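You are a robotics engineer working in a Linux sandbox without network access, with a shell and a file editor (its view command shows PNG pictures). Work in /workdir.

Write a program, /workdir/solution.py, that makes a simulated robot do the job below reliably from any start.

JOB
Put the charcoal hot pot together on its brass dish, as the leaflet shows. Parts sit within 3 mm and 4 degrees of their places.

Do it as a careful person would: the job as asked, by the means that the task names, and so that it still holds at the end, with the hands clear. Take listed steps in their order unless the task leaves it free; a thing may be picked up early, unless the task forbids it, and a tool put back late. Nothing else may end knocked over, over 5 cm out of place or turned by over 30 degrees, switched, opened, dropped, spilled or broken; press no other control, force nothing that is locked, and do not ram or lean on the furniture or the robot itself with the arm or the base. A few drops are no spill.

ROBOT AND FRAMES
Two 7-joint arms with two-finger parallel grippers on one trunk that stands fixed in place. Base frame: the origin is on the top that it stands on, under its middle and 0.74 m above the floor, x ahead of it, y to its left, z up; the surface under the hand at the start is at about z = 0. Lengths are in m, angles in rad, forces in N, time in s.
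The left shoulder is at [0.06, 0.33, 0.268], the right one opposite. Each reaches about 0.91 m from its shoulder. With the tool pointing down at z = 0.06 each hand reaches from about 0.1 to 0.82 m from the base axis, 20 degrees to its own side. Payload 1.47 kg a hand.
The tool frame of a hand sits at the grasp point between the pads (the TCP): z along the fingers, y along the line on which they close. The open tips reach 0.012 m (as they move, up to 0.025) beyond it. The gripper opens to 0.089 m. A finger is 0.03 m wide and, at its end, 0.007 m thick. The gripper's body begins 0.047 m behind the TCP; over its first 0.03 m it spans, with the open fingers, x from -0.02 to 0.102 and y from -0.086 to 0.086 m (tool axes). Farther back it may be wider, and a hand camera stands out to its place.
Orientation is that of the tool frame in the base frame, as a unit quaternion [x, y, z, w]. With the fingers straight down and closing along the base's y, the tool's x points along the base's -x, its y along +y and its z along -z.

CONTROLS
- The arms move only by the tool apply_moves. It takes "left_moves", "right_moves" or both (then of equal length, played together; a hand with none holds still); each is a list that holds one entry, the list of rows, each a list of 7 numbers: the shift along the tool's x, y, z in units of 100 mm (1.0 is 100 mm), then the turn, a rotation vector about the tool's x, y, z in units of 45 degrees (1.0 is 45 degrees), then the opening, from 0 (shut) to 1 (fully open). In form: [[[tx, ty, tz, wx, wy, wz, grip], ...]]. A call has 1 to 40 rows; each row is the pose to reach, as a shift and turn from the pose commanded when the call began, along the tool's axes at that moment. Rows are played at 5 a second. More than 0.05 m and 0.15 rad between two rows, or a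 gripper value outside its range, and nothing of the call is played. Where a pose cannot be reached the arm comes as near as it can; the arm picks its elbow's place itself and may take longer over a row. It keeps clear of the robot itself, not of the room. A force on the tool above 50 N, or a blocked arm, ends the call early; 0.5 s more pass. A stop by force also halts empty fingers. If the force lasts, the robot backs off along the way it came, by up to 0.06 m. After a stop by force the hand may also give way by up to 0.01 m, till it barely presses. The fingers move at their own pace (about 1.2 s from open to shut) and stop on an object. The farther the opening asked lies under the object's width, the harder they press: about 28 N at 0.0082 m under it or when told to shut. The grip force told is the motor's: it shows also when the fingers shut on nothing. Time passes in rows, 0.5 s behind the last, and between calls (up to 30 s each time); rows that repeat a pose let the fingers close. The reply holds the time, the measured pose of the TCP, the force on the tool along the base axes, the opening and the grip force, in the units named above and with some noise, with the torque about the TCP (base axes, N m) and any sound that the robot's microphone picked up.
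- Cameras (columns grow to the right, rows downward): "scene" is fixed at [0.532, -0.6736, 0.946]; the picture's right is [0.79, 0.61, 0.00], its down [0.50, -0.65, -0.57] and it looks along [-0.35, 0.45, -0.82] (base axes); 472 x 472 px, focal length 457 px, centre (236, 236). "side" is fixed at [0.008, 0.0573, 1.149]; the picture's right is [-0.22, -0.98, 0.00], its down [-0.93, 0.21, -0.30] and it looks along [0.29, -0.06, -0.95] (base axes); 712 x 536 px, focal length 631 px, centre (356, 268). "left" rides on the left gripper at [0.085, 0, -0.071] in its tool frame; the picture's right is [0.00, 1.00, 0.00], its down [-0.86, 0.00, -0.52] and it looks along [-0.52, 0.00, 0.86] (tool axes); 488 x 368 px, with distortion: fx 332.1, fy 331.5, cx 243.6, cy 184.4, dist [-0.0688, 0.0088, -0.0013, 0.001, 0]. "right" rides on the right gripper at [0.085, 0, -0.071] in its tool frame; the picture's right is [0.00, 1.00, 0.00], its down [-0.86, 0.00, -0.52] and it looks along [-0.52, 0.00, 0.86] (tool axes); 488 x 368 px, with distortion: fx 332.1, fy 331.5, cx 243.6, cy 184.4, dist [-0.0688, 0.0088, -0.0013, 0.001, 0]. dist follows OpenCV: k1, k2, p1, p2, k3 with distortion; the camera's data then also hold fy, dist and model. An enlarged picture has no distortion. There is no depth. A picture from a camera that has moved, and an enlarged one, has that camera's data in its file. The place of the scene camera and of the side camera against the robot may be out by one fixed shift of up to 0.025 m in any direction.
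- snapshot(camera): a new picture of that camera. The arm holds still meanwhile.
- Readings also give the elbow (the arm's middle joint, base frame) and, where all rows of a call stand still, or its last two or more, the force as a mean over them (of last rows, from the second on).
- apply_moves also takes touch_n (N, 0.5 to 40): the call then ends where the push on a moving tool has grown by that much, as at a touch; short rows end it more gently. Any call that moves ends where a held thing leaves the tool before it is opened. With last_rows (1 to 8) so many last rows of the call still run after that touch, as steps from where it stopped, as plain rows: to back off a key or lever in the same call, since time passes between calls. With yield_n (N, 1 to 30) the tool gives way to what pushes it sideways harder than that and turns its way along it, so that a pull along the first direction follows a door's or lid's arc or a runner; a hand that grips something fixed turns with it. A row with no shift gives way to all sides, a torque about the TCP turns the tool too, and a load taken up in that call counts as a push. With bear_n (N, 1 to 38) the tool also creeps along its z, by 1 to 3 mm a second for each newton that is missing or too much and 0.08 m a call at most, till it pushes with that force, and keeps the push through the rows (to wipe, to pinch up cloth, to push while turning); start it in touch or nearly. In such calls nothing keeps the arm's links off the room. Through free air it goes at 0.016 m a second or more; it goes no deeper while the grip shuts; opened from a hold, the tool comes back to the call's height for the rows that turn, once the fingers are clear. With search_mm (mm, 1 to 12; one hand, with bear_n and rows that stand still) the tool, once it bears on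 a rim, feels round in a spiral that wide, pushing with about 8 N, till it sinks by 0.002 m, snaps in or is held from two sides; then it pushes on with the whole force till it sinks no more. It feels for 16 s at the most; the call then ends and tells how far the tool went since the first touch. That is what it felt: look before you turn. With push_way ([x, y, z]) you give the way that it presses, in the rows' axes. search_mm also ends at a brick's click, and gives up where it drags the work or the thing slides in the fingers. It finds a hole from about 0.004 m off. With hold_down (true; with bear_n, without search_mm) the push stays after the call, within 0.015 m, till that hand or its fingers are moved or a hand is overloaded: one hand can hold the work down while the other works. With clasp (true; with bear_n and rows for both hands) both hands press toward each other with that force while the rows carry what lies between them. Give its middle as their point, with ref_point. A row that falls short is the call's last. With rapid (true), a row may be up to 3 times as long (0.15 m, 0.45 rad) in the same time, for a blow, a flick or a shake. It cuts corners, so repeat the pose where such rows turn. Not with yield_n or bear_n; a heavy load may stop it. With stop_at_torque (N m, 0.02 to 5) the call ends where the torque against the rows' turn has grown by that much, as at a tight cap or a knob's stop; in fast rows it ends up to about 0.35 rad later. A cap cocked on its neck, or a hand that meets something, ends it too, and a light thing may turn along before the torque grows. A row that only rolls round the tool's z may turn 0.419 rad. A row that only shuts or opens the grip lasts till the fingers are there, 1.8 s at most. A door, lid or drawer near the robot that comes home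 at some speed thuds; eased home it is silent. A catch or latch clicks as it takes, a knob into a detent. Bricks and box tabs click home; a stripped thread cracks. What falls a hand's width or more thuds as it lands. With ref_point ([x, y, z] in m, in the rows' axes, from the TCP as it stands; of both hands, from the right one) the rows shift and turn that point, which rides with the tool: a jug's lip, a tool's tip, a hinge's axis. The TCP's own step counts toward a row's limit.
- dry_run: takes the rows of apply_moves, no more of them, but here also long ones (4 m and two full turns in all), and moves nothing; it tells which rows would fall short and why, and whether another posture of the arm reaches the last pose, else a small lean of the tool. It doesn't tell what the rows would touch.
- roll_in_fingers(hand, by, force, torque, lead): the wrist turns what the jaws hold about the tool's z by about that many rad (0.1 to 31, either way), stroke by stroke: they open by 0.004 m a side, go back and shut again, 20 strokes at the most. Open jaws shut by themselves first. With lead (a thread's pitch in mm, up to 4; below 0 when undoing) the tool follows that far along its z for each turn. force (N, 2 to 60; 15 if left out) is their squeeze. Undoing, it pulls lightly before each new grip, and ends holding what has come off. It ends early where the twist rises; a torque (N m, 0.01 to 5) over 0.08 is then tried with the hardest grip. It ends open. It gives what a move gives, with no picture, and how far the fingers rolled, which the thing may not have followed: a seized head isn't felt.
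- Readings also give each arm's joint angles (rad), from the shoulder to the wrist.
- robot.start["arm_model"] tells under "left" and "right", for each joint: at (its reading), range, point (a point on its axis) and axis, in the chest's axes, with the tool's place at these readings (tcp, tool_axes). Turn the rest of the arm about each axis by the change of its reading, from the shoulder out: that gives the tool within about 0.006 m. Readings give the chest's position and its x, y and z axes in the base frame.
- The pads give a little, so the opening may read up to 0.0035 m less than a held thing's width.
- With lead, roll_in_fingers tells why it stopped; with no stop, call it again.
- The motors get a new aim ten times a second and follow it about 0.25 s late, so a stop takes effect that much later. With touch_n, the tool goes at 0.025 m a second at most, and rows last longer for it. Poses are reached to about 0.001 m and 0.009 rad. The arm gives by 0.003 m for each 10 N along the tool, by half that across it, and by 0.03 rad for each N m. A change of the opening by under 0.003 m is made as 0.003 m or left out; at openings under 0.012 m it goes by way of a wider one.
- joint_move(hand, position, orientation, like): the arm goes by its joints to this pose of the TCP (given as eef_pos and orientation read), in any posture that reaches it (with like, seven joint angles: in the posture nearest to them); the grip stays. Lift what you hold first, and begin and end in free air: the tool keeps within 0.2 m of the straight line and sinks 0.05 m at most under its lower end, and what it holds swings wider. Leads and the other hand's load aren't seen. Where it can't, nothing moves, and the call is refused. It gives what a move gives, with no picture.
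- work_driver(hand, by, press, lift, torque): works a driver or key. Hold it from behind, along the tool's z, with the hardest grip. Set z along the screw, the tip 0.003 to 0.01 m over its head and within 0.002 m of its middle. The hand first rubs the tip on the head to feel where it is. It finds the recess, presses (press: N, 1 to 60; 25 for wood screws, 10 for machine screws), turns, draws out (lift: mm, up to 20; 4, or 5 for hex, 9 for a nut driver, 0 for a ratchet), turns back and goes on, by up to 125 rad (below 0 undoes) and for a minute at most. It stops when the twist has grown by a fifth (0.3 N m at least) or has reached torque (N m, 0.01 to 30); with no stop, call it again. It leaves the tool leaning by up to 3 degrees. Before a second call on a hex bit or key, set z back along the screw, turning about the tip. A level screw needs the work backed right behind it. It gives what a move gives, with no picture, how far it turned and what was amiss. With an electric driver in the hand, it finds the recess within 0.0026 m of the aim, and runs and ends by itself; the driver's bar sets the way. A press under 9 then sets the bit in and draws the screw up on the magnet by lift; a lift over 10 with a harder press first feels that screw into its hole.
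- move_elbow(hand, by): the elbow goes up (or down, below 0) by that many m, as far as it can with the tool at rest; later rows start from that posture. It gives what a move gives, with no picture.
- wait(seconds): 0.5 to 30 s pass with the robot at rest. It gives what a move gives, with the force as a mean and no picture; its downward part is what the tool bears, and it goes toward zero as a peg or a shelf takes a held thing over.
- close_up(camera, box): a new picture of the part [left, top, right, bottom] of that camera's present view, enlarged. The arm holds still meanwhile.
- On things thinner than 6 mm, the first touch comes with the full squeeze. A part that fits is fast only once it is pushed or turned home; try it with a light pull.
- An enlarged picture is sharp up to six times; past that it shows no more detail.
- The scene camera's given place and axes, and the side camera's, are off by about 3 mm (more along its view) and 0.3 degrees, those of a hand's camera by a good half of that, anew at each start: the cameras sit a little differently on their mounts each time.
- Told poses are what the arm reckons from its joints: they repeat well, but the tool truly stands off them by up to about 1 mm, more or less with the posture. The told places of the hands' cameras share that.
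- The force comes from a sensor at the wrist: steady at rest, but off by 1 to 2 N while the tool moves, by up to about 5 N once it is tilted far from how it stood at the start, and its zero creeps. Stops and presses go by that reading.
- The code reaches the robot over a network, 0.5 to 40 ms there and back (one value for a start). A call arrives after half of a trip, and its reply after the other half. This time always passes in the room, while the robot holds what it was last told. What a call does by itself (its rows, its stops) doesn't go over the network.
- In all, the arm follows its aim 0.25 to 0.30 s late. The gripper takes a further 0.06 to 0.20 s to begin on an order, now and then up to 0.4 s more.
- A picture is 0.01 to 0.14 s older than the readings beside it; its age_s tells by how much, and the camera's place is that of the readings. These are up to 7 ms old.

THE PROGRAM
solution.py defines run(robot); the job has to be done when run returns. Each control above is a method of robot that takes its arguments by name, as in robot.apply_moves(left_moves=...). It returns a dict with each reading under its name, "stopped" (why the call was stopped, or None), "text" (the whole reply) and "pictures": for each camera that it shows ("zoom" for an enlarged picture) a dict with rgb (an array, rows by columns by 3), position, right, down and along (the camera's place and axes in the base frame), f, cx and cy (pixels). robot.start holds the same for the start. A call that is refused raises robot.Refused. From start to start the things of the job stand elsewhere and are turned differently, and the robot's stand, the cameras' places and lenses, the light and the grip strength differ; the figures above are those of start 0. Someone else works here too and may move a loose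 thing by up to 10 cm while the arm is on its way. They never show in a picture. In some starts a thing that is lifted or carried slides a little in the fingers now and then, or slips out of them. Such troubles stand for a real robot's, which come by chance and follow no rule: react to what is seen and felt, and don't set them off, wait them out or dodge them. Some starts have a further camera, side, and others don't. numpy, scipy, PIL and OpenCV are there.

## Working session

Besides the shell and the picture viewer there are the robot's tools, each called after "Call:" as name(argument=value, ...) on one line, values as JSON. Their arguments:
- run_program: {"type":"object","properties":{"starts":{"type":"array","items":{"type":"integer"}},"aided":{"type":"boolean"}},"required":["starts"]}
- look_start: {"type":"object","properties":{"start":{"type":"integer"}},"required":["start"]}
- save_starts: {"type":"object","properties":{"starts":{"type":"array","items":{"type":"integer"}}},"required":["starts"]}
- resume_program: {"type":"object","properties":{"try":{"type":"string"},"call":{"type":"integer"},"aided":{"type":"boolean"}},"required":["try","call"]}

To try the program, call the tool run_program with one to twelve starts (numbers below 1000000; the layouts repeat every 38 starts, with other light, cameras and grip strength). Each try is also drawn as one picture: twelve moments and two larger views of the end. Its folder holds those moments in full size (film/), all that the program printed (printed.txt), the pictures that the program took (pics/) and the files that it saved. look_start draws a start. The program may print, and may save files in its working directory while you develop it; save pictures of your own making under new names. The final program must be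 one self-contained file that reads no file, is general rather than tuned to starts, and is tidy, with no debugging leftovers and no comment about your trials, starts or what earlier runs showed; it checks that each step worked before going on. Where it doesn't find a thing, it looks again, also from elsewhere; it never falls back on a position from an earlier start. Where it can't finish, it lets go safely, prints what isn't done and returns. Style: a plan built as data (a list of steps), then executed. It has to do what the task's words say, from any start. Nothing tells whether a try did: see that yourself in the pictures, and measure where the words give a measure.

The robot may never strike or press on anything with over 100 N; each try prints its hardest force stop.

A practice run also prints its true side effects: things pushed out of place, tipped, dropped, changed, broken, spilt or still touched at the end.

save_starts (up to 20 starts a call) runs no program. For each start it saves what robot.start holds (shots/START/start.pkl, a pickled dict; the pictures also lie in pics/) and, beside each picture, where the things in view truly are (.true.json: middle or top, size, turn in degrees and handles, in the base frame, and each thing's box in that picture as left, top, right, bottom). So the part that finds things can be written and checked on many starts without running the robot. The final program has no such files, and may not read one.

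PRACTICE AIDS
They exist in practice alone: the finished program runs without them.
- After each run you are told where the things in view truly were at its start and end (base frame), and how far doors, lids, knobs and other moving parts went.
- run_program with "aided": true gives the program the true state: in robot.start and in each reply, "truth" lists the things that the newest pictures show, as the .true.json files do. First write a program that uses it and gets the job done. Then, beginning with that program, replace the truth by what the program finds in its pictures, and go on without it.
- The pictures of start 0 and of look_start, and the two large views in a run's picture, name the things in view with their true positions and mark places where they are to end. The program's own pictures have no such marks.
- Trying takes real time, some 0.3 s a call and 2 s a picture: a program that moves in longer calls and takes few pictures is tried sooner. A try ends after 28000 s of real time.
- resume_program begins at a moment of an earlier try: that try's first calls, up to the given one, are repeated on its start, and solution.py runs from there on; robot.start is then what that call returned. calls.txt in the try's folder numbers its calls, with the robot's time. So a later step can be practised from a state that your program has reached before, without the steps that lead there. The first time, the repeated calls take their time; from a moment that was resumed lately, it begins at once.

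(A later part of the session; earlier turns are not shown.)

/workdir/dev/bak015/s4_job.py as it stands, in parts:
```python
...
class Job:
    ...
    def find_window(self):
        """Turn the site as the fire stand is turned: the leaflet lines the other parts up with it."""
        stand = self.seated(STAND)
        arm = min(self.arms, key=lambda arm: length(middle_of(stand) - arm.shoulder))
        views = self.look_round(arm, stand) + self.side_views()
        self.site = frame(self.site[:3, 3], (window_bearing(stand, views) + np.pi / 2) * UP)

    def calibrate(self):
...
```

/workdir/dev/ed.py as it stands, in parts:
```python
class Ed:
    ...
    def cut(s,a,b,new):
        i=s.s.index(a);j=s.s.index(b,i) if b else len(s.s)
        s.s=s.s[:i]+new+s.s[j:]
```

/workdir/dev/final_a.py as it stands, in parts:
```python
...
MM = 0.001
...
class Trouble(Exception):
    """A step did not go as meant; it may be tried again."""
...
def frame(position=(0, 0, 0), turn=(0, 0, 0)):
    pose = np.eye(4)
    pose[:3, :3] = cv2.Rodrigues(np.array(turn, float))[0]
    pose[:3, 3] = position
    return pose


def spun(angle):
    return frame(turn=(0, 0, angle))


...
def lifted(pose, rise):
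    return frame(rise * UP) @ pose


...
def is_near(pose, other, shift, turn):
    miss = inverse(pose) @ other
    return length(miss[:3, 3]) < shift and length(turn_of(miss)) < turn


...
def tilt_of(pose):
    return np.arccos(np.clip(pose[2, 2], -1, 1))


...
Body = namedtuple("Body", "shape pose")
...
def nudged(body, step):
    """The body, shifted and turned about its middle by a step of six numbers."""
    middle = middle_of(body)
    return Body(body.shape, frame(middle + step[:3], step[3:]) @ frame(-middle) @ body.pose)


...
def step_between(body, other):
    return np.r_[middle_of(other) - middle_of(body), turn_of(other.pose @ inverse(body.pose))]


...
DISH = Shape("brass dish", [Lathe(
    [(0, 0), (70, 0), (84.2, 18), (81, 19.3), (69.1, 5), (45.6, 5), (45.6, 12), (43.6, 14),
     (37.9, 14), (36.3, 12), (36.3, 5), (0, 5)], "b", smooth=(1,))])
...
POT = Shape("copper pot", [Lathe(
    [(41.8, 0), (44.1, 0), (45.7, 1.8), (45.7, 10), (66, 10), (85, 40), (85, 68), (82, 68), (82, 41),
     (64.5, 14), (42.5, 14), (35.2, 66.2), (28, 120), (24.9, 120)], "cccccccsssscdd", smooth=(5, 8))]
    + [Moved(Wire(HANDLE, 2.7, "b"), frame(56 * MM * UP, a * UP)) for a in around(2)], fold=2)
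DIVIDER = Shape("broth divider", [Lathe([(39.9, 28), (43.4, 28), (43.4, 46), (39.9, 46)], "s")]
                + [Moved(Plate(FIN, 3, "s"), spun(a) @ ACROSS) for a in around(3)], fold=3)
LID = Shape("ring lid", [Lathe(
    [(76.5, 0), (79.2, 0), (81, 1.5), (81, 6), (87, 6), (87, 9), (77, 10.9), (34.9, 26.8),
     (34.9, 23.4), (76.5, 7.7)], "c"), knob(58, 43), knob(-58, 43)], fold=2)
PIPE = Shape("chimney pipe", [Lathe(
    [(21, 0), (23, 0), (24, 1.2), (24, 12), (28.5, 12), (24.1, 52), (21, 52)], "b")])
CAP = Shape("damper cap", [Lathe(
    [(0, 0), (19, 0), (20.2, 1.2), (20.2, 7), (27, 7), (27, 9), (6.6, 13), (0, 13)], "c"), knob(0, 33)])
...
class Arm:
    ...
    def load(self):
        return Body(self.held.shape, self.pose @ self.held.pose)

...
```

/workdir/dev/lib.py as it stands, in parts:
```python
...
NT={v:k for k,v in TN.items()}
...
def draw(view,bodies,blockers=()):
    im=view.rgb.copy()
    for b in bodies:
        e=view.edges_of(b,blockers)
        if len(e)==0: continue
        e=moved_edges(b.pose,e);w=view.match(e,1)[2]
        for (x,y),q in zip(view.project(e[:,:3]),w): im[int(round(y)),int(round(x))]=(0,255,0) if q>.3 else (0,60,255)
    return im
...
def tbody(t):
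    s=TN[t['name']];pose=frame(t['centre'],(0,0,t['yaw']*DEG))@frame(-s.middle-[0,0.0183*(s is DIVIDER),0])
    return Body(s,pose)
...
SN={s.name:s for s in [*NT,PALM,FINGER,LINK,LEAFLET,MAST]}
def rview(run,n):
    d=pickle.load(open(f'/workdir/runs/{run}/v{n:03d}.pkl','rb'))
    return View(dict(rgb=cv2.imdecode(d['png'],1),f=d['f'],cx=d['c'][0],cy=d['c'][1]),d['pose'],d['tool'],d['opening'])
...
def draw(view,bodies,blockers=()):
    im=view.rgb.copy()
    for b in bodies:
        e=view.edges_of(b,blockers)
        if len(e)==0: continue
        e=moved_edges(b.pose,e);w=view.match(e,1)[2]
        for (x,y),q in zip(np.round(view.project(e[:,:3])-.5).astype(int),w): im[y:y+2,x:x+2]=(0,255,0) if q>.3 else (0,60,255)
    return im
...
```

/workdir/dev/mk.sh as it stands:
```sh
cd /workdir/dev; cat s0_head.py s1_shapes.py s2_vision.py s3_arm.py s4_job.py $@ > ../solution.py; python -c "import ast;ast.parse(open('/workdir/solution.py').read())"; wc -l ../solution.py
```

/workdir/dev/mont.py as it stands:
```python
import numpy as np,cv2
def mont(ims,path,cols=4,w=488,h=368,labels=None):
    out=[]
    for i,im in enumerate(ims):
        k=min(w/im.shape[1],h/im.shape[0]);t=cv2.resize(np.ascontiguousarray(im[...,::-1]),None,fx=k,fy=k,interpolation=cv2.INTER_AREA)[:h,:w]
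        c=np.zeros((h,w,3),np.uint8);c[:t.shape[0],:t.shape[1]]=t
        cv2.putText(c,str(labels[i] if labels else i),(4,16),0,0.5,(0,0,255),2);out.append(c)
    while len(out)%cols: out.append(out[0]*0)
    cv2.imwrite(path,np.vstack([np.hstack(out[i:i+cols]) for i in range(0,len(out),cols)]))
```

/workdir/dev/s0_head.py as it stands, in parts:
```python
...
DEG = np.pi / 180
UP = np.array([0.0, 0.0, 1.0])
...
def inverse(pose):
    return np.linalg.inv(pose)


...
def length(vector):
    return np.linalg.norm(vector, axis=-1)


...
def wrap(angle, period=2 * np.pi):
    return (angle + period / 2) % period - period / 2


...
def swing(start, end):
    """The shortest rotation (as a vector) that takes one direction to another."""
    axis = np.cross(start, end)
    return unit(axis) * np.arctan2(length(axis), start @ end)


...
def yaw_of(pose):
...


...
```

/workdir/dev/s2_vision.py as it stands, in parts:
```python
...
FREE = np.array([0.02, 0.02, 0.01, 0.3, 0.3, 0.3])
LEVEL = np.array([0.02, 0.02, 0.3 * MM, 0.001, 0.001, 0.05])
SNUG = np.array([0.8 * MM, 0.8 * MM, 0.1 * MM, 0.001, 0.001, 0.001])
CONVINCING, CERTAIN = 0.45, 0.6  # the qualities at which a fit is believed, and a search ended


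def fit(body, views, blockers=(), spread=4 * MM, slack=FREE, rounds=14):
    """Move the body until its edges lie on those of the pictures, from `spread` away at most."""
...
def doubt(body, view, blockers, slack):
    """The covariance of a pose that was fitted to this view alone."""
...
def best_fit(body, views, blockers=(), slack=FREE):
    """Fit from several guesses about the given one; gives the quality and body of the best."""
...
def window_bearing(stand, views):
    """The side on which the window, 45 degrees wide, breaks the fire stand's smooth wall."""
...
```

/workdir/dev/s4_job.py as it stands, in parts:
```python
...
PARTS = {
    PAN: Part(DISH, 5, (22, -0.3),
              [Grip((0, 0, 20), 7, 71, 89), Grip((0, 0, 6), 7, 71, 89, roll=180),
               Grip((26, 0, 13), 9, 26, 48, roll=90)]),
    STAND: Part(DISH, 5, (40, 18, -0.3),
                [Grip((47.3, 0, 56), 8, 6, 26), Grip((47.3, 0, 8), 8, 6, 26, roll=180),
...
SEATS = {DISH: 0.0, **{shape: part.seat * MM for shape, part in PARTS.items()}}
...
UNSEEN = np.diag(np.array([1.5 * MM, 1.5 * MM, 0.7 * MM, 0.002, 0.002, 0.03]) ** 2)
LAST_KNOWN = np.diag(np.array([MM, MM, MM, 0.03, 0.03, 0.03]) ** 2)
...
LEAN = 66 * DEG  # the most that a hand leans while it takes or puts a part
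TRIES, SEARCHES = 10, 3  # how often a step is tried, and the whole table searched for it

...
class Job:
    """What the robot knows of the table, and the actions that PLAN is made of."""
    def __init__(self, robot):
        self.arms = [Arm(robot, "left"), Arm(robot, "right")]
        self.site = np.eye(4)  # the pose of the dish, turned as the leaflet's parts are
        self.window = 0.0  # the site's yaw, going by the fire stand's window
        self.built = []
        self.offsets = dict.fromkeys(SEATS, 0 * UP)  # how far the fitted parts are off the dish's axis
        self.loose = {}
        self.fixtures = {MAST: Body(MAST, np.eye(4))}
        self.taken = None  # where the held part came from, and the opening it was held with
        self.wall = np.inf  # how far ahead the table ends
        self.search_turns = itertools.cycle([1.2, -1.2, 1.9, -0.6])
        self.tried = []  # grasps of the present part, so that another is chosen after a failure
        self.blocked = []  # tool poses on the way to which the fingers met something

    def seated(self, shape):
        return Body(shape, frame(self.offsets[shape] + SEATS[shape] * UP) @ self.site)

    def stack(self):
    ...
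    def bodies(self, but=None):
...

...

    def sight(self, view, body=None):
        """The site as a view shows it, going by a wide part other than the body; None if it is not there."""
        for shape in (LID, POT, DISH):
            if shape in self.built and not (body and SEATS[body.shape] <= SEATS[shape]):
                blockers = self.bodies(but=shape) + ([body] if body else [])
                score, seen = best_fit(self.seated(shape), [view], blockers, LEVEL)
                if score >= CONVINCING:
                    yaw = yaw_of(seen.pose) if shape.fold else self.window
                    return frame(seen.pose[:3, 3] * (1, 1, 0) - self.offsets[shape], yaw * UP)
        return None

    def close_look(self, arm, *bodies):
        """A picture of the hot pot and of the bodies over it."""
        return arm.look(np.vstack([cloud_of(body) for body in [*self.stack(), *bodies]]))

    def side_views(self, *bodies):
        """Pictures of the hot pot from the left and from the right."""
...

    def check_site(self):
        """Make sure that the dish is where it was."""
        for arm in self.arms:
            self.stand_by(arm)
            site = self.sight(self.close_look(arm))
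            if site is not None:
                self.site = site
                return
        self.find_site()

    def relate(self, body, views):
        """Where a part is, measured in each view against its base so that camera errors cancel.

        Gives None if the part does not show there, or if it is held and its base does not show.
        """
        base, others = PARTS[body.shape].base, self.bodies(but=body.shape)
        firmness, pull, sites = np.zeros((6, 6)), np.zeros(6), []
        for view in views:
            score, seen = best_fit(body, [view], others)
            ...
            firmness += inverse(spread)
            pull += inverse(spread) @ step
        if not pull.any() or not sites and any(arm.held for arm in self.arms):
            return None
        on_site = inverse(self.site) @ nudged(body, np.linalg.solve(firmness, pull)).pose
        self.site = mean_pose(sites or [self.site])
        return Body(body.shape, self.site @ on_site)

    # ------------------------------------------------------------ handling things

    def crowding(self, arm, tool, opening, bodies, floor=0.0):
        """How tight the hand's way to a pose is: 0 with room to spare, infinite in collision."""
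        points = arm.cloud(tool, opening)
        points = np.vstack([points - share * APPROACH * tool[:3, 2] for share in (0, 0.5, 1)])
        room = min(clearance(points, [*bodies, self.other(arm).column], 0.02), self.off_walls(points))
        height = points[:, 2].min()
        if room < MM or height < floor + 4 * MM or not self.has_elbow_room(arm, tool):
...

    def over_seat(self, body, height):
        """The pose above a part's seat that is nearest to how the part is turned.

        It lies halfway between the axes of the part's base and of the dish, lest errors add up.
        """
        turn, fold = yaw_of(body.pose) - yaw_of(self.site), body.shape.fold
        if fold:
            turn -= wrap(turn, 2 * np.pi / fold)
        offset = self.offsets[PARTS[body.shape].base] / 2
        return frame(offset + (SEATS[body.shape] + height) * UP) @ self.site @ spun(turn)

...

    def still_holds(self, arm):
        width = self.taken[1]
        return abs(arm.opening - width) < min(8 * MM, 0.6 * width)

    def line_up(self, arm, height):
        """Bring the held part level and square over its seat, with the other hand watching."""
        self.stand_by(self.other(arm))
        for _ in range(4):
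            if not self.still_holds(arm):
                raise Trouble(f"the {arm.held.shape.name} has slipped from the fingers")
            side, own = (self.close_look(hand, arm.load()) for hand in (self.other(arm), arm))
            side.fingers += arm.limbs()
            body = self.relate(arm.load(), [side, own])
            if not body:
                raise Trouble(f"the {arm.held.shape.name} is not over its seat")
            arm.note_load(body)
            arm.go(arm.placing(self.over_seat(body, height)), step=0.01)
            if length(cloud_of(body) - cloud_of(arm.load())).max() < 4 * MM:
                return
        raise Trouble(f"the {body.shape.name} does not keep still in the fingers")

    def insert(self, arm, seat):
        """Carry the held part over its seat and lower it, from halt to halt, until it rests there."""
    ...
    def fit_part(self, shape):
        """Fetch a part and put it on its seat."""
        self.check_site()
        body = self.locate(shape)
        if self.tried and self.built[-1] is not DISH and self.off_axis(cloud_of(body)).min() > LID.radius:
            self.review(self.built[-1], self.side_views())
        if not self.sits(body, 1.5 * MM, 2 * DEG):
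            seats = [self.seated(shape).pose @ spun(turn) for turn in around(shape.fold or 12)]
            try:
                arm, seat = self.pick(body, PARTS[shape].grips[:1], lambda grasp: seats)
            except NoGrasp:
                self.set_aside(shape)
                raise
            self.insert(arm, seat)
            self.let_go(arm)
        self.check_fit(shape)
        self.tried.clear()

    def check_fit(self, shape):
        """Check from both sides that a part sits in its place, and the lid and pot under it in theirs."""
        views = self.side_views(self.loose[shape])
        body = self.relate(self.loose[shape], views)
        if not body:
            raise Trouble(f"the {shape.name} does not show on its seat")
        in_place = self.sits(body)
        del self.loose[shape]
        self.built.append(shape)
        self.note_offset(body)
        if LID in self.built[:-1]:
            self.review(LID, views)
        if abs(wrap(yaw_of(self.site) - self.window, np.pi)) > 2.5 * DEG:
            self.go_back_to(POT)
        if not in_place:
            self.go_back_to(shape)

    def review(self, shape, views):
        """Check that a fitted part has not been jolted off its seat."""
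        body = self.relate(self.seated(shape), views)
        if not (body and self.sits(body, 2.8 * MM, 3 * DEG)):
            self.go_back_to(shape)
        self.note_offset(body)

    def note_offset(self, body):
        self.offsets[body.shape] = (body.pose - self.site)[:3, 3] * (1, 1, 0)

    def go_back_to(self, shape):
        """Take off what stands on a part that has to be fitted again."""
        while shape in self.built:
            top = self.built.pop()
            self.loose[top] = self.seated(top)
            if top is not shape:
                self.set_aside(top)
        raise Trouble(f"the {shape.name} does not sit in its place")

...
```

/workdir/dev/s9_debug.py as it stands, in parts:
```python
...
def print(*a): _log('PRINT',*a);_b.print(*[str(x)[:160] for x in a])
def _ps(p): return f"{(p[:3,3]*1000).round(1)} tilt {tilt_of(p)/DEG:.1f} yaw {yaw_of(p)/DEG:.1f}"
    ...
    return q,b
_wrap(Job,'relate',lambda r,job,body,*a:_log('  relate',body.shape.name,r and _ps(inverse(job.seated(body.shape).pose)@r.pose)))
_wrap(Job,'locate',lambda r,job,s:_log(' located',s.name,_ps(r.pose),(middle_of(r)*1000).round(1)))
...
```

```bash
cd /workdir/dev && cat > e9.py <<'E'
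from lib import *
np.set_printoptions(precision=2,suppress=True,linewidth=200)
O=pickle.load(open('/tmp/e7.pkl','rb'))
RR={}
def stat(tag,E):
    E=np.array(E)*1000
    if len(E)<3: return
    L=length(E);print(f"{tag:40s} n {len(E):3d} mean {E.mean(0)} sd {E.std(0)} p50 {np.median(L):.2f} p90 {np.percentile(L,90):.2f} max {L.max():.2f}")
for s in ('copper pot','ring lid'):
 for lid in (False,True):
  for sl in (0,1):
    W=[];Y=[];Q=[];TT=[];Z=[]
    for o in O:
        if o['held'] or ('ring lid' in o['fits'])!=lid or s not in o['fits']: continue
        R=RR.setdefault(o['run'],pickle.load(open(f"/workdir/runs/{o['run']}/rel.pkl",'rb')))
        T=next(r for r in R if r['call']==o['call'])['truth']
        b='brass dish';t=(o['true'][s]-o['true'][b]);A=np.zeros((6,6));y=np.zeros(6)
        for k in (0,1):
            f,g=o['fits'][s][k][sl],o['fits'][b][k][0];Q.append(f[0])
            e=np.r_[f[1]-g[1]-t,swing(UP,f[4][:3,2])[:2],wrap(yaw_of(f[4])-T[NT[SN[s]]]['yaw']*DEG,np.pi)];C=f[2].copy();C[:3,:3]+=g[2][:3,:3];w=inverse(C);A+=w;y+=w@e
        x=np.linalg.solve(A,y);W.append(x[:2]);Y.append(x[5]/DEG);TT.append(length(x[3:5])/DEG);Z.append(x[2]*1000)
    if W: stat(f'{s} lid {lid} {"LF"[sl]}',W);print('    yaw',np.percentile(Y,[0,10,50,90,100]),'tilt',np.percentile(TT,[50,90,100]),'z',np.percentile(Z,[0,50,100]),'q',np.percentile(Q,[0,10,50]))
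E
python e9.py; grep -a -E "relate|PRINT|DONE" ../runs/035_start36/log.txt | sed -n '/DONE charcoal/,/ring lid does not/p' | cut -c1-150; sed -n '/^def is_near/,/^$/p;/^def mean_pose/,/^$/p;/^def step_between/,/^$/p;/^def nudged/,/^$/p;/^def wrap/,/^$/p;/^def yaw_of/,/^$/p' s0_head.py s1_shapes.py
```

```text
copper pot lid False L                   n  14 mean [-0.26 -0.06] sd [0.35 0.29] p50 0.47 p90 0.74 max 1.04
    yaw [-0.65 -0.54 -0.12  0.45  0.69] tilt [0.16 0.25 0.3 ] z [0.31 0.44 0.53] q [0.59 0.65 0.7 ]
copper pot lid False F                   n  14 mean [-0.26 -0.09] sd [0.34 0.27] p50 0.46 p90 0.69 max 0.95
    yaw [-0.65 -0.55 -0.1   0.51  0.67] tilt [0.12 0.24 0.31] z [0.3  0.4  0.51] q [0.58 0.67 0.72]
copper pot lid True L                    n  50 mean [-0.25 -0.01] sd [0.35 0.4 ] p50 0.56 p90 0.85 max 1.11
    yaw [-0.65 -0.56  0.08  0.61  0.78] tilt [0.01 0.03 0.03] z [-0.37  0.17  0.41] q [0.43 0.46 0.52]
copper pot lid True F                    n  50 mean [-0.27 -0.17] sd [0.35 0.53] p50 0.53 p90 1.25 max 1.89
    yaw [-1.07 -0.53  0.01  0.97  1.06] tilt [0.32 0.95 1.71] z [-0.83 -0.05  0.47] q [0.44 0.49 0.55]
ring lid lid True L                      n  50 mean [-0.28 -0.17] sd [0.36 0.36] p50 0.52 p90 0.83 max 1.06
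    yaw [-0.7  -0.46 -0.14  0.38  0.51] tilt [0.03 0.22 0.32] z [-0.53 -0.36 -0.02] q [0.56 0.62 0.69]
ring lid lid True F                      n  50 mean [-0.3 -0.2] sd [0.35 0.35] p50 0.53 p90 0.81 max 1.14
    yaw [-0.59 -0.52 -0.12  0.41  0.48] tilt [0.2  0.34 0.37] z [-0.56 -0.39 -0.26] q [0.61 0.65 0.71]
 391.7 c220  DONE charcoal briquette site [397.7   1.2   0. ] tilt 0.0 yaw -18.5 window -18.5 offset [-0.1 -1.   0. ]
 434.6 c242   relate copper pot [ 0.3 -0.8 46.7] tilt 0.4 yaw 179.7
 440.5 c246   relate copper pot [ 0.6  0.4 19.8] tilt 0.3 yaw 180.0
 462.4 c256   relate copper pot [ 1.6 -2.  -0.2] tilt 0.3 yaw -179.9
 462.4 c256 PRINT fit the copper pot: the copper pot does not sit in its place
 506.1 c276   relate copper pot [-0.  -0.  -0.1] tilt 0.3 yaw 0.0
 506.1 c276 PRINT fit the copper pot: the copper pot does not sit in its place
 569.8 c306   relate copper pot [-0.  -0.7 46.4] tilt 0.6 yaw -0.3
 575.4 c310   relate copper pot [-1.4  1.8 20. ] tilt 0.2 yaw -0.1
 597.2 c320   relate copper pot [-0.2  0.2 -0.1] tilt 0.3 yaw 0.1
 597.2 c320  DONE copper pot site [397.9   0.9   0. ] tilt 0.0 yaw -18.5 window -18.5 offset [ 0.7 -2.1  0. ]
 650.9 c351   relate broth divider [  0.   -0.2 117.6] tilt 0.4 yaw 0.3
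 658.8 c355   relate broth divider [ 0.6  0.1 41.9] tilt 0.2 yaw -0.2
 679.7 c365   relate broth divider [ 1.  -0.7 -0.1] tilt 0.1 yaw -0.3
 679.7 c365  DONE broth divider site [397.7   2.7   0. ] tilt 0.0 yaw -18.4 window -18.5 offset [ 0.7 -0.9  0. ]
 714.4 c385   relate ring lid [-0.6 -0.4 69.1] tilt 0.8 yaw -179.2
 718.0 c388   relate ring lid [ 1.4 -0.9 70.1] tilt 0.2 yaw 179.9
 724.2 c392   relate ring lid [-0.1 -1.  16.1] tilt 0.2 yaw -180.0
 728.5 c396   relate ring lid [ 0.7 -1.6  7.8] tilt 0.1 yaw -179.9
 748.2 c406   relate ring lid [ 1.  -2.4  0.1] tilt 0.3 yaw 179.9
 748.2 c406  DONE ring lid site [397.7   2.4   0. ] tilt 0.0 yaw -18.4 window -18.5 offset [ 0.2 -2.6  0. ]
 778.6 c426   relate chimney pipe [-0.4  0.1 22. ] tilt 0.6 yaw -0.2
 782.1 c430   relate chimney pipe [ 1.3 -1.2 16.4] tilt 0.1 yaw -0.5
 799.7 c440   relate chimney pipe [ 0.8 -2.9  0. ] tilt 0.8 yaw -2.2
 799.7 c440   relate ring lid [-0.5 -1.4  0.3] tilt 0.3 yaw 0.2
 868.4 c477 PRINT fit the chimney pipe: the ring lid does not sit in its place
def wrap(angle, period=2 * np.pi):
    return (angle + period / 2) % period - period / 2

def mean_pose(poses):
    poses = np.array(poses)
    return frame(poses[:, :3, 3].mean(0), Rotation.from_matrix(poses[:, :3, :3]).mean().as_rotvec())

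def is_near(pose, other, shift, turn):
    miss = inverse(pose) @ other
    return length(miss[:3, 3]) < shift and length(turn_of(miss)) < turn

def yaw_of(pose):
    return np.arctan2(pose[1, 0] - pose[0, 1], pose[0, 0] + pose[1, 1])

def nudged(body, step):
    """The body, shifted and turned about its middle by a step of six numbers."""
    middle = middle_of(body)
    return Body(body.shape, frame(middle + step[:3], step[3:]) @ frame(-middle) @ body.pose)

def step_between(body, other):
    return np.r_[middle_of(other) - middle_of(body), turn_of(other.pose @ inverse(body.pose))]
```

```bash
cd /workdir/dev && cat > e10.py <<'E'
from lib import *
O=pickle.load(open('/tmp/e7.pkl','rb'))
ims=[]
for run,call in (('035_start36',440),('035_start193',409)):
    o=next(o for o in O if o['run']==run and o['call']==call)
    r=next(r for r in pickle.load(open(f"/workdir/runs/{run}/rel.pkl",'rb')) if r['call']==call)
    for k,(n,_) in enumerate(r['views']):
        v=rview(run,n);B=[Body(SN[s],f[k][0][4]) for s,f in o['fits'].items()]
        im=v.rgb.copy()
        for b in B:
            v.rgb=draw(v,[b],[x for x in B if x is not b])
        ims.append(v.rgb)
print([i.shape for i in ims])
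cv2.imwrite('m.png',np.vstack([np.hstack(ims[:2]),np.hstack(ims[2:])])[...,::-1])
E
python e10.py
```

```text
[(372, 488, 3), (372, 488, 3), (372, 488, 3), (372, 488, 3)]
```

View /workdir/dev/m.png

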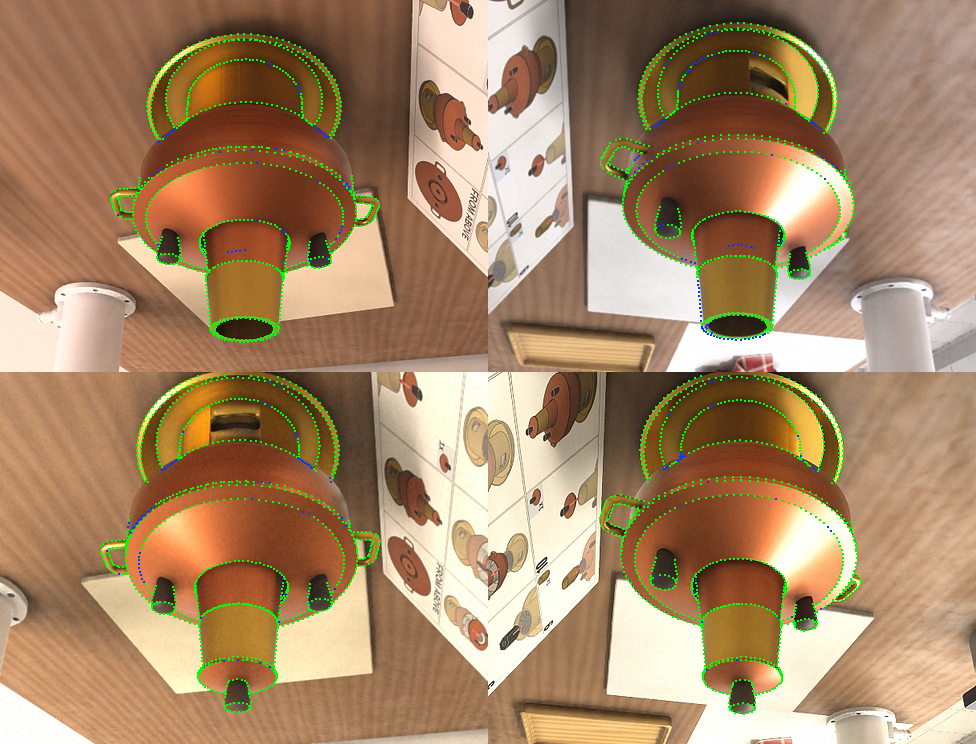

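```bash
cd /workdir/dev && mkdir -p bak035 && cp s[0-4]_*.py s9_debug.py bak035/ && cat x_lid.py && cat ed.py && grep -n "window\|offsets" s4_job.py s9_debug.py t4.py
```

```text
def _m(job,arm,tag,h=0):
    w=job.other(arm);lid=Body(LID,lifted(job.seated(LID).pose,h))
    v=w.look(np.vstack([cloud_of(job.seated(s)) for s in (DISH,POT,PIPE)]));v.fingers+=arm.limbs()
    st=[job.seated(s) for s in (DISH,STAND,POT)];out=[]
    if arm.held and arm.held.shape is PIPE: v.fingers.append(arm.load())
    for b in (st[0],st[2],lid):
        o=[x for x in st+[lid] if x.shape is not b.shape]
        q,f=best_of([fit(b,[v],o,s,LEVEL) for s in (1.2*MM,3*MM)],[v],o);out.append((q,inverse(job.site)@f.pose))
    d=out[0][1];k=np.sign((inverse(job.site)@arm.pose)[0,3])
    _log('EXP',_S['var'],tag,*[f"{n} {k*(p-d)[0,3]*1e3:.1f} {k*(p-d)[1,3]*1e3:.1f} {wrap(yaw_of(p),np.pi)/DEG:.1f} {q:.2f}" for n,(q,p) in zip(('pot','lid'),out[1:])],'F',*_S['last'][arm.name+'_ft_force'])
def _cycle(job,shape,h):
    _S['var']=f"{shape.name.split()[-1]} {h}"
    job.built.remove(shape);job.loose[shape]=job.seated(shape);job.tried.clear()
    seats=[job.seated(shape).pose@spun(t) for t in around(shape.fold or 12)]
    arm,seat=job.pick(job.locate(shape),PARTS[shape].grips[:1],lambda g:seats)
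    top=PARTS[shape].halts[-2]*MM;held=shape is LID
    job.travel(arm,arm.placing(lifted(seat,PARTS[shape].halts[0]*MM)))
    if held: job.line_up(arm,.07);arm.feel(arm.placing(job.over_seat(arm.load(),top)),4,5*MM)
    job.line_up(arm,top);_m(job,arm,'top',top*held)
    arm.feel(arm.placing(job.over_seat(arm.load(),h*MM)),4,2*MM);_m(job,arm,'down',max(h,0)*MM*held)
    arm.grip(max(arm.opening+7*MM,14*MM));_m(job,arm,'open')
    job.let_go(arm);_m(job,arm,'back')
    job.check_fit(shape)
def _exp(job,shape,hs):
    for h in hs:
        try: _cycle(job,shape,h)
        except Trouble as t:
            _log('EXPT',t)
            with suppress(Trouble): job.clear_hands()
            if not _co(job,Step('re',Job.build_up_to,[shape])): return
print=lambda *a:_log('PRINT',*a)
PLAN[12:]=[Step('exp lid',_exp,[LID,(1.8,.7,-.3)*3]),PLAN[12],Step('exp pipe',_exp,[PIPE,(1.5,4,0)*3]),PLAN[-1]]
class Ed:
    def __init__(s,f): s.f='/workdir/dev/'+f;s.s=open(s.f).read()
    def __enter__(s): return s
    def __exit__(s,t,*a):
        if t is None: open(s.f,'w').write(s.s)
    def __call__(s,a,b):
        assert s.s.count(a)==1,(s.s.count(a),a)
        s.s=s.s.replace(a,b)
    def cut(s,a,b,new):
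        i=s.s.index(a);j=s.s.index(b,i) if b else len(s.s)
        s.s=s.s[:i]+new+s.s[j:]
s4_job.py:91:        self.window = 0.0  # the site's yaw, going by the fire stand's window
s4_job.py:93:        self.offsets = dict.fromkeys(SEATS, 0 * UP)  # how far the fitted parts are off the dish's axis
s4_job.py:103:        return Body(shape, frame(self.offsets[shape] + SEATS[shape] * UP) @ self.site)
s4_job.py:333:                self.window += turn
s4_job.py:336:                    self.find_window()
s4_job.py:340:    def find_window(self):
s4_job.py:344:        self.window = window_bearing(stand, views) + np.pi / 2
s4_job.py:345:        self.site = frame(self.site[:3, 3], self.window * UP)
s4_job.py:389:                    yaw = yaw_of(seen.pose) if shape.fold else self.window
s4_job.py:390:                    return frame(seen.pose[:3, 3] * (1, 1, 0) - self.offsets[shape], yaw * UP)
s4_job.py:432:                below = Body(base, frame(self.offsets[base] + SEATS[base] * UP) @ site)
s4_job.py:535:        offset = self.offsets[PARTS[body.shape].base] / 2
s4_job.py:653:        if abs(wrap(yaw_of(self.site) - self.window, np.pi)) > 2.5 * DEG:
s4_job.py:666:        self.offsets[body.shape] = (body.pose - self.site)[:3, 3] * (1, 1, 0)
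s4_job.py:719:    Step("find the fire stand's window", Job.find_window),
s9_debug.py:33:_wrap(Job,'fit_part',lambda r,job,p:_log(' DONE',p.name,'site',_ps(job.site),'window',round(wrap(job.window)/DEG,1),'offset',(job.offsets[p]*1000).round(1)))
s9_debug.py:48:        job.offsets.update({N[n]:np.r_[o[:2],0] for n,o in s.get('offsets',{}).items()})
s9_debug.py:49:        job.window=s.get('window',yaw_of(job.site))
s9_debug.py:51:    _p.dump(dict(site=job.site,window=job.window,offsets={p.name:o for p,o in job.offsets.items()},built=[s.name for s in job.built],loose=[(s.name,b.pose) for s,b in {**job.loose,**job.fixtures}.items() if s is not MAST],cam=[a.camera_error for a in job.arms],title=step.title),open(f"state{_S['calls']}.pkl",'wb'))
```

```bash
cd /workdir/dev && cat > /tmp/p1.py <<'E'
import sys;sys.path.insert(0,'/workdir/dev')
from ed import Ed
with Ed('s2_vision.py') as e:
    e("CONVINCING, CERTAIN = 0.45, 0.6  # the qualities at which a fit is believed, and a search ended\n",
      "CONVINCING, CERTAIN = 0.45, 0.6  # the qualities at which a fit is believed, and a search ended\n"
      "FAINT = 0.3  # the quality that has to do for the pot while its lid hides most of it\n")
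with Ed('s4_job.py') as e:
    e("        self.window = 0.0  # the site's yaw, going by the fire stand's window\n","")
    e("dict.fromkeys(SEATS, 0 * UP)  # how far the fitted parts are off the dish's axis",
      "dict.fromkeys(SEATS, np.zeros(3))  # x, y and yaw of the fitted parts, from the site")
    e("""        self.loose = {}
""","""        self.misfit = None  # a part that was found off its place and has not been taken up since
        self.loose = {}
""")
    e("""    def seated(self, shape):
        return Body(shape, frame(self.offsets[shape] + SEATS[shape] * UP) @ self.site)
""","""    def seat(self, shape, x, y, yaw):
        return frame((x, y, SEATS[shape])) @ self.site @ spun(yaw)

    def seated(self, shape):
        return Body(shape, self.seat(shape, *self.offsets[shape]))

    def offset_of(self, body):
        turn, fold = yaw_of(body.pose) - yaw_of(self.site), body.shape.fold
        return np.r_[(body.pose - self.site)[:2, 3], wrap(turn, 2 * np.pi / fold) if fold else 0.0]
""")
    e("                self.window += turn\n","")
    e("""        self.window = window_bearing(stand, views) + np.pi / 2
        self.site = frame(self.site[:3, 3], self.window * UP)
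""","""        self.site = frame(self.site[:3, 3], (window_bearing(stand, views) + np.pi / 2) * UP)
""")
    e.cut("    def sight(self, view","    def close_look",'''    def sight(self, view, top, *bodies):
        """How far off the site a view shows a wide part no higher than `top`; None if none shows."""
        for shape in (LID, POT, DISH):
            if shape in self.built and SEATS[shape] <= SEATS[top]:
                score, seen = best_fit(self.seated(shape), [view], [*bodies, *self.bodies(but=shape)], LEVEL)
                if score >= CONVINCING:
                    return step_between(self.seated(shape), seen)[:3] * (1, 1, 0)
        return None

''')
    e("""            site = self.sight(self.close_look(arm))
            if site is not None:
                self.site = site
""","""            shift = self.sight(self.close_look(arm), DISH)
            if shift is not None:
                self.site = frame(shift) @ self.site
""")
    e.cut("    def relate(self","    # ------------------------------------------------------------ handling",'''    def relate(self, body, views, mark=DISH):
        """Where a part is, measured in each view against a fitted one so that camera errors cancel.

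        Gives None if no view shows both of them.
        """
        others, covered = self.bodies(but=body.shape), body.shape is POT and LID in self.built
        slack, enough = (LEVEL, FAINT) if covered else (FREE, CONVINCING)
        firmness, pull, shifts = np.zeros((6, 6)), np.zeros(6), []
        for view in views:
            score, seen = best_fit(body, [view], others, slack)
            if score < enough:
                firmness += inverse(LAST_KNOWN)
                continue
            step, spread = step_between(body, seen), doubt(seen, view, others, slack)
            shift = self.sight(view, mark, seen)
            if shift is None:
                spread += UNSEEN
            else:
                shifts.append(shift)
                blockers = [seen, *self.bodies(but=mark)]
                below = Body(mark, frame(shift) @ self.seated(mark).pose)
                below = fit(below, [view], blockers, 1.5 * MM, SNUG)
                step -= step_between(self.seated(mark), below)
                spread += doubt(below, view, blockers, SNUG)
            firmness += inverse(spread)
            pull += inverse(spread) @ step
        if not shifts:
            return None
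        shift = frame(np.mean(shifts, 0))
        self.site = shift @ self.site
        return Body(body.shape, shift @ nudged(body, np.linalg.solve(firmness, pull)).pose)

''')
    e.cut("    def over_seat(self","    def still_holds",'''    def over_seat(self, body, height, share=0.5):
        """The pose above a part's seat that is nearest to how the part is turned.

        It follows only a share of the offset of the part's base, lest errors add up.
        """
        x, y, yaw = share * self.offsets[PARTS[body.shape].base]
        turn = yaw - self.offset_of(body)[2] if body.shape.fold else 0.0
        return lifted(self.seat(body.shape, x, y, yaw_of(body.pose) - yaw_of(self.site) + turn), height)

    def sits(self, body, share):
        """Whether a part is within a share of the tolerance, going both by its base and by the dish."""
        return all(is_near(self.over_seat(body, 0, way), body.pose, *share * TOLERANCE) for way in (0, 1))

''')
    e("self.relate(arm.load(), [side, own])","self.relate(arm.load(), [side, own], PARTS[arm.held.shape].base)")
    e("if not self.sits(body, 1.5 * MM, 2 * DEG):","if shape is self.misfit or not self.sits(body, 0.5):")
    e("""                raise
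            self.insert(arm, seat)
""","""                raise
            self.misfit = None
            self.insert(arm, seat)
""")
    e.cut("    def check_fit(self","    def go_back_to",'''    def check_fit(self, shape):
        """Check from both sides that a part sits in its place, and the pot and lid under it in theirs.

        The first tries have to come closer than later ones.
        """
        views = self.side_views(self.loose[shape])
        body = self.relate(self.loose[shape], views)
        if not body:
            raise Trouble(f"the {shape.name} does not show on its seat")
        del self.loose[shape]
        self.built.append(shape)
        self.offsets[shape] = self.offset_of(body)
        for lower in (POT, LID):
            if lower in self.built[:-1]:
                self.review(lower, views)
        if not self.sits(body, min(0.65 + 0.07 * len(self.tried), CLOSE_ENOUGH)):
            self.go_back_to(shape)

    def review(self, shape, views):
        """Check that a fitted part has not been jolted off its seat."""
        body = self.relate(self.seated(shape), views)
        if body:
            self.offsets[shape] = self.offset_of(body)
        if not (body and self.sits(body, CLOSE_ENOUGH)):
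            self.go_back_to(shape)

''')
    e('''has to be fitted again."""
''','''has to be fitted again."""
        self.misfit = shape
''')
    e("TRIES, SEARCHES","""TOLERANCE = np.array([3 * MM, 4 * DEG])
CLOSE_ENOUGH = 0.9  # the share of the tolerance that leaves room for the error in measuring
TRIES, SEARCHES""")
with Ed('s9_debug.py') as e:
    e("'window',round(wrap(job.window)/DEG,1),'offset',(job.offsets[p]*1000).round(1)","'offset',(job.offsets[p]*(1000,1000,1/DEG)).round(1)")
    e("        job.window=s.get('window',yaw_of(job.site))\n","")
    e("window=job.window,","")
    e("r and _ps(inverse(job.seated(body.shape).pose)@r.pose)","r and f'{(job.offset_of(r)*(1000,1000,1/DEG)).round(1)} z {(r.pose[2,3]-SEATS[r.shape])*1000:.1f} tilt {tilt_of(r.pose)/DEG:.1f}'")
E
python /tmp/p1.py; grep -n "mean_pose" s*.py
cat > e11.py <<'E'
from lib import *
from multiprocessing import Pool
def work(path):
    run=path.split('/')[3];R=pickle.load(open(path,'rb'));out=[];done=set()
    class RB: start=pickle.load(open(f'/workdir/shots/0/start.pkl','rb'))
    job=Job(RB());site=None
    for r in R:
        if r['kind']!='relate' or r['call'] in done: continue
        done.add(r['call']);s=SN[r['body'][0]];T=r['truth'];d=np.array(T['brass dish']['centre'])*(1,1,0)
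        job.site=frame(r['site'][:3,3],r['window']*UP);job.built=[SN[n] for n in r['built']]
        job.loose={SN[n]:Body(SN[n],p) for n,p in r['loose']}
        views=[]
        for n,fing in r['views']:
            v=rview(run,n);v.fingers+=[Body(SN[a],p) for a,p in fing];views.append(v)
        def note(tag,shape,b):
            if not b: out.append((tag,shape.name,run,r['call'],None));return
            t=tbody(T[NT[shape]]);base=PARTS[shape].base;tb=tbody(T[NT[base]])
            e=job.offset_of(b)[:2]-(t.pose[:2,3]-d[:2]);eb=job.offset_of(b)[:2]-job.offsets[base][:2]-(t.pose-tb.pose)[:2,3]
            out.append((tag,shape.name,run,r['call'],np.r_[e*1e3,eb*1e3,(b.pose[2,3]-t.pose[2,3])*1e3,tilt_of(b.pose)/DEG-T[NT[shape]]['tilt'],wrap(yaw_of(b.pose)-yaw_of(t.pose),2*np.pi/shape.fold)/DEG if shape.fold else 0,job.sits(b,.72),job.sits(b,.9)]))
        body=Body(s,r['body'][1])
        if r['held']:
            if s in (LID,PIPE,CAP,DIVIDER) and body.pose[2,3]-SEATS[s]<.05:
                for mark in {PIPE:(POT,LID),CAP:(PIPE,LID)}.get(s,(POT,)):
                    keep=job.site;note('held/'+mark.name,s,job.relate(body,views,mark));job.site=keep
        elif s not in job.built:
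            b=job.relate(body,views)
            if not b: note('check',s,b);continue
            del job.loose[s];job.built.append(s);job.offsets[s]=job.offset_of(b)
            for low in (POT,LID):
                if low in job.built[:-1]:
                    c=job.relate(job.seated(low),views)
                    if c: job.offsets[low]=job.offset_of(c)
                    note('review',low,c)
            note('check',s,b)
        else: note('again',s,job.relate(job.seated(s),views))
    return out
if __name__=='__main__':
    with Pool(2) as p: O=sum(p.map(work,sorted(glob.glob('/workdir/runs/035_*/rel.pkl')),1),[])
    pickle.dump(O,open('/tmp/e11.pkl','wb'))
    np.set_printoptions(precision=2,suppress=True,linewidth=200)
    for k in sorted({o[:2] for o in O}):
        S=[o for o in O if o[:2]==k];E=np.array([o[4] for o in S if o[4] is not None])
        print(k,len(S),'none',len(S)-len(E),'mean',E.mean(0)[:7],'sd',E.std(0)[:7],'max',length(E[:,:2]).max().round(2),length(E[:,2:4]).max().round(2),np.abs(E[:,4:7]).max(0),'rejects',(1-E[:,7:]).sum(0))
E
time python e11.py
```

```text
s0_head.py:94:def mean_pose(poses):
('again', 'ash pan') 2 none 0 mean [0.26 0.37 0.26 0.37 0.16 0.2  0.  ] sd [0.14 0.18 0.14 0.18 0.04 0.01 0.  ] max 0.56 0.56 [0.21 0.22 0.  ] rejects [0. 0.]
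('again', 'broth divider') 1 none 0 mean [-0.31  0.36  0.22  0.41 -0.22  0.14 -0.5 ] sd [0. 0. 0. 0. 0. 0. 0.] max 0.48 0.46 [0.22 0.14 0.5 ] rejects [0. 0.]
('again', 'chimney pipe') 6 none 0 mean [-0.03 -0.06  0.52  0.02 -0.19  0.42  0.  ] sd [0.46 0.39 0.32 0.63 0.1  0.14 0.  ] max 1.32 1.02 [0.38 0.7  0.  ] rejects [0. 0.]
('again', 'fire stand') 1 none 0 mean [-0.09  0.53 -0.09  0.53  0.09  0.18  0.  ] sd [0. 0. 0. 0. 0. 0. 0.] max 0.54 0.54 [0.09 0.18 0.  ] rejects [0. 0.]
('check', 'ash pan') 12 none 0 mean [-0.13 -0.17 -0.13 -0.17  0.08  0.17  0.  ] sd [0.46 0.45 0.46 0.45 0.06 0.08 0.  ] max 1.4 1.4 [0.21 0.3  0.  ] rejects [0. 0.]
('check', 'broth divider') 12 none 0 mean [-0.27 -0.01 -0.03  0.02 -0.07  0.12  0.03] sd [0.29 0.48 0.32 0.42 0.09 0.07 0.34] max 1.09 0.91 [0.21 0.26 0.47] rejects [0. 0.]
('check', 'charcoal briquette') 12 none 0 mean [-0.13 -0.18 -0.1  -0.13 -0.02  0.1   0.09] sd [0.45 0.51 0.37 0.51 0.12 0.07 0.45] max 1.33 0.97 [0.2  0.26 0.79] rejects [0. 0.]
('check', 'chimney pipe') 17 none 0 mean [-0.07 -1.1   0.18 -1.13 -0.11  0.77  0.  ] sd [0.37 0.83 0.35 1.09 0.07 0.34 0.  ] max 2.57 2.94 [0.24 1.28 0.  ] rejects [3. 2.]
('check', 'copper pot') 14 none 0 mean [-0.25 -0.18 -0.19  0.03  0.    0.15 -0.05] sd [0.32 0.43 0.35 0.41 0.13 0.08 0.45] max 1.0 1.08 [0.29 0.32 0.71] rejects [0. 0.]
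('check', 'damper cap') 13 none 0 mean [-0.52 -0.28 -0.52  0.5  -0.81  0.29  0.  ] sd [0.38 0.63 0.35 0.81 0.11 0.13 0.  ] max 1.67 2.46 [0.98 0.52 0.  ] rejects [2. 0.]
('check', 'fire stand') 12 none 0 mean [-0.03 -0.04 -0.03 -0.04  0.08  0.16  0.  ] sd [0.33 0.61 0.33 0.61 0.1  0.1  0.  ] max 1.28 1.28 [0.28 0.37 0.  ] rejects [0. 0.]
('check', 'iron grate') 12 none 0 mean [-0.14  0.06 -0.11  0.1   0.13  0.15  0.04] sd [0.39 0.48 0.44 0.54 0.1  0.09 0.36] max 1.15 1.1 [0.33 0.33 0.78] rejects [0. 0.]
('check', 'ring lid') 14 none 0 mean [-0.21 -0.2   0.03 -0.14 -0.75  0.2  -0.09] sd [0.32 0.36 0.36 0.42 0.05 0.1  0.36] max 0.89 1.06 [0.86 0.39 0.63] rejects [1. 1.]
('held/chimney pipe', 'damper cap') 26 none 0 mean [-0.11 -0.94 -0.04 -0.15 -0.47  0.13  0.  ] sd [0.52 0.7  0.51 0.35 0.35 0.65 0.  ] max 2.57 1.4 [1.15 1.31 0.  ] rejects [26. 26.]
('held/copper pot', 'broth divider') 12 none 0 mean [-0.17 -0.19  0.1  -0.11  0.07  0.13  0.04] sd [0.3  0.69 0.2  0.54 0.28 0.4  0.32] max 1.71 0.9 [0.58 0.86 0.51] rejects [12. 12.]
('held/copper pot', 'chimney pipe') 33 none 0 mean [-0.3  -0.2  -0.   -0.12 -0.04 -0.15  0.  ] sd [0.52 0.42 0.4  0.36 0.42 0.6  0.  ] max 1.95 1.14 [0.99 0.98 0.  ] rejects [33. 33.]
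('held/copper pot', 'ring lid') 26 none 0 mean [-0.08  0.01  0.11  0.05 -0.13  0.21  0.07] sd [0.37 0.55 0.37 0.41 0.27 0.19 0.4 ] max 1.26 1.09 [0.7  0.56 0.62] rejects [26. 26.]
('held/ring lid', 'chimney pipe') 33 none 0 mean [-0.41 -0.18 -0.11 -0.1  -0.13 -0.16  0.  ] sd [0.58 0.64 0.47 0.55 0.4  0.61 0.  ] max 2.47 1.77 [0.94 0.97 0.  ] rejects [33. 33.]
('held/ring lid', 'damper cap') 26 none 0 mean [-0.31 -0.34 -0.24  0.45 -0.44  0.12  0.  ] sd [0.57 0.65 0.53 0.62 0.4  0.66 0.  ] max 1.77 2.27 [1.18 1.34 0.  ] rejects [26. 26.]
('review', 'copper pot') 56 none 0 mean [-0.22  0.01 -0.17  0.17 -0.12  0.04 -0.05] sd [0.34 0.4  0.38 0.84 0.14 0.07 0.42] max 1.34 2.6 [0.6  0.3  0.75] rejects [0. 0.]
('review', 'ring lid') 30 none 0 mean [-0.3  -0.22 -0.1  -0.29 -0.77  0.22 -0.03] sd [0.36 0.42 0.37 0.66 0.08 0.1  0.34] max 1.21 1.81 [0.9  0.37 0.57] rejects [6. 5.]
real	5m18.660s
user	10m0.568s
sys	0m0.314s
```

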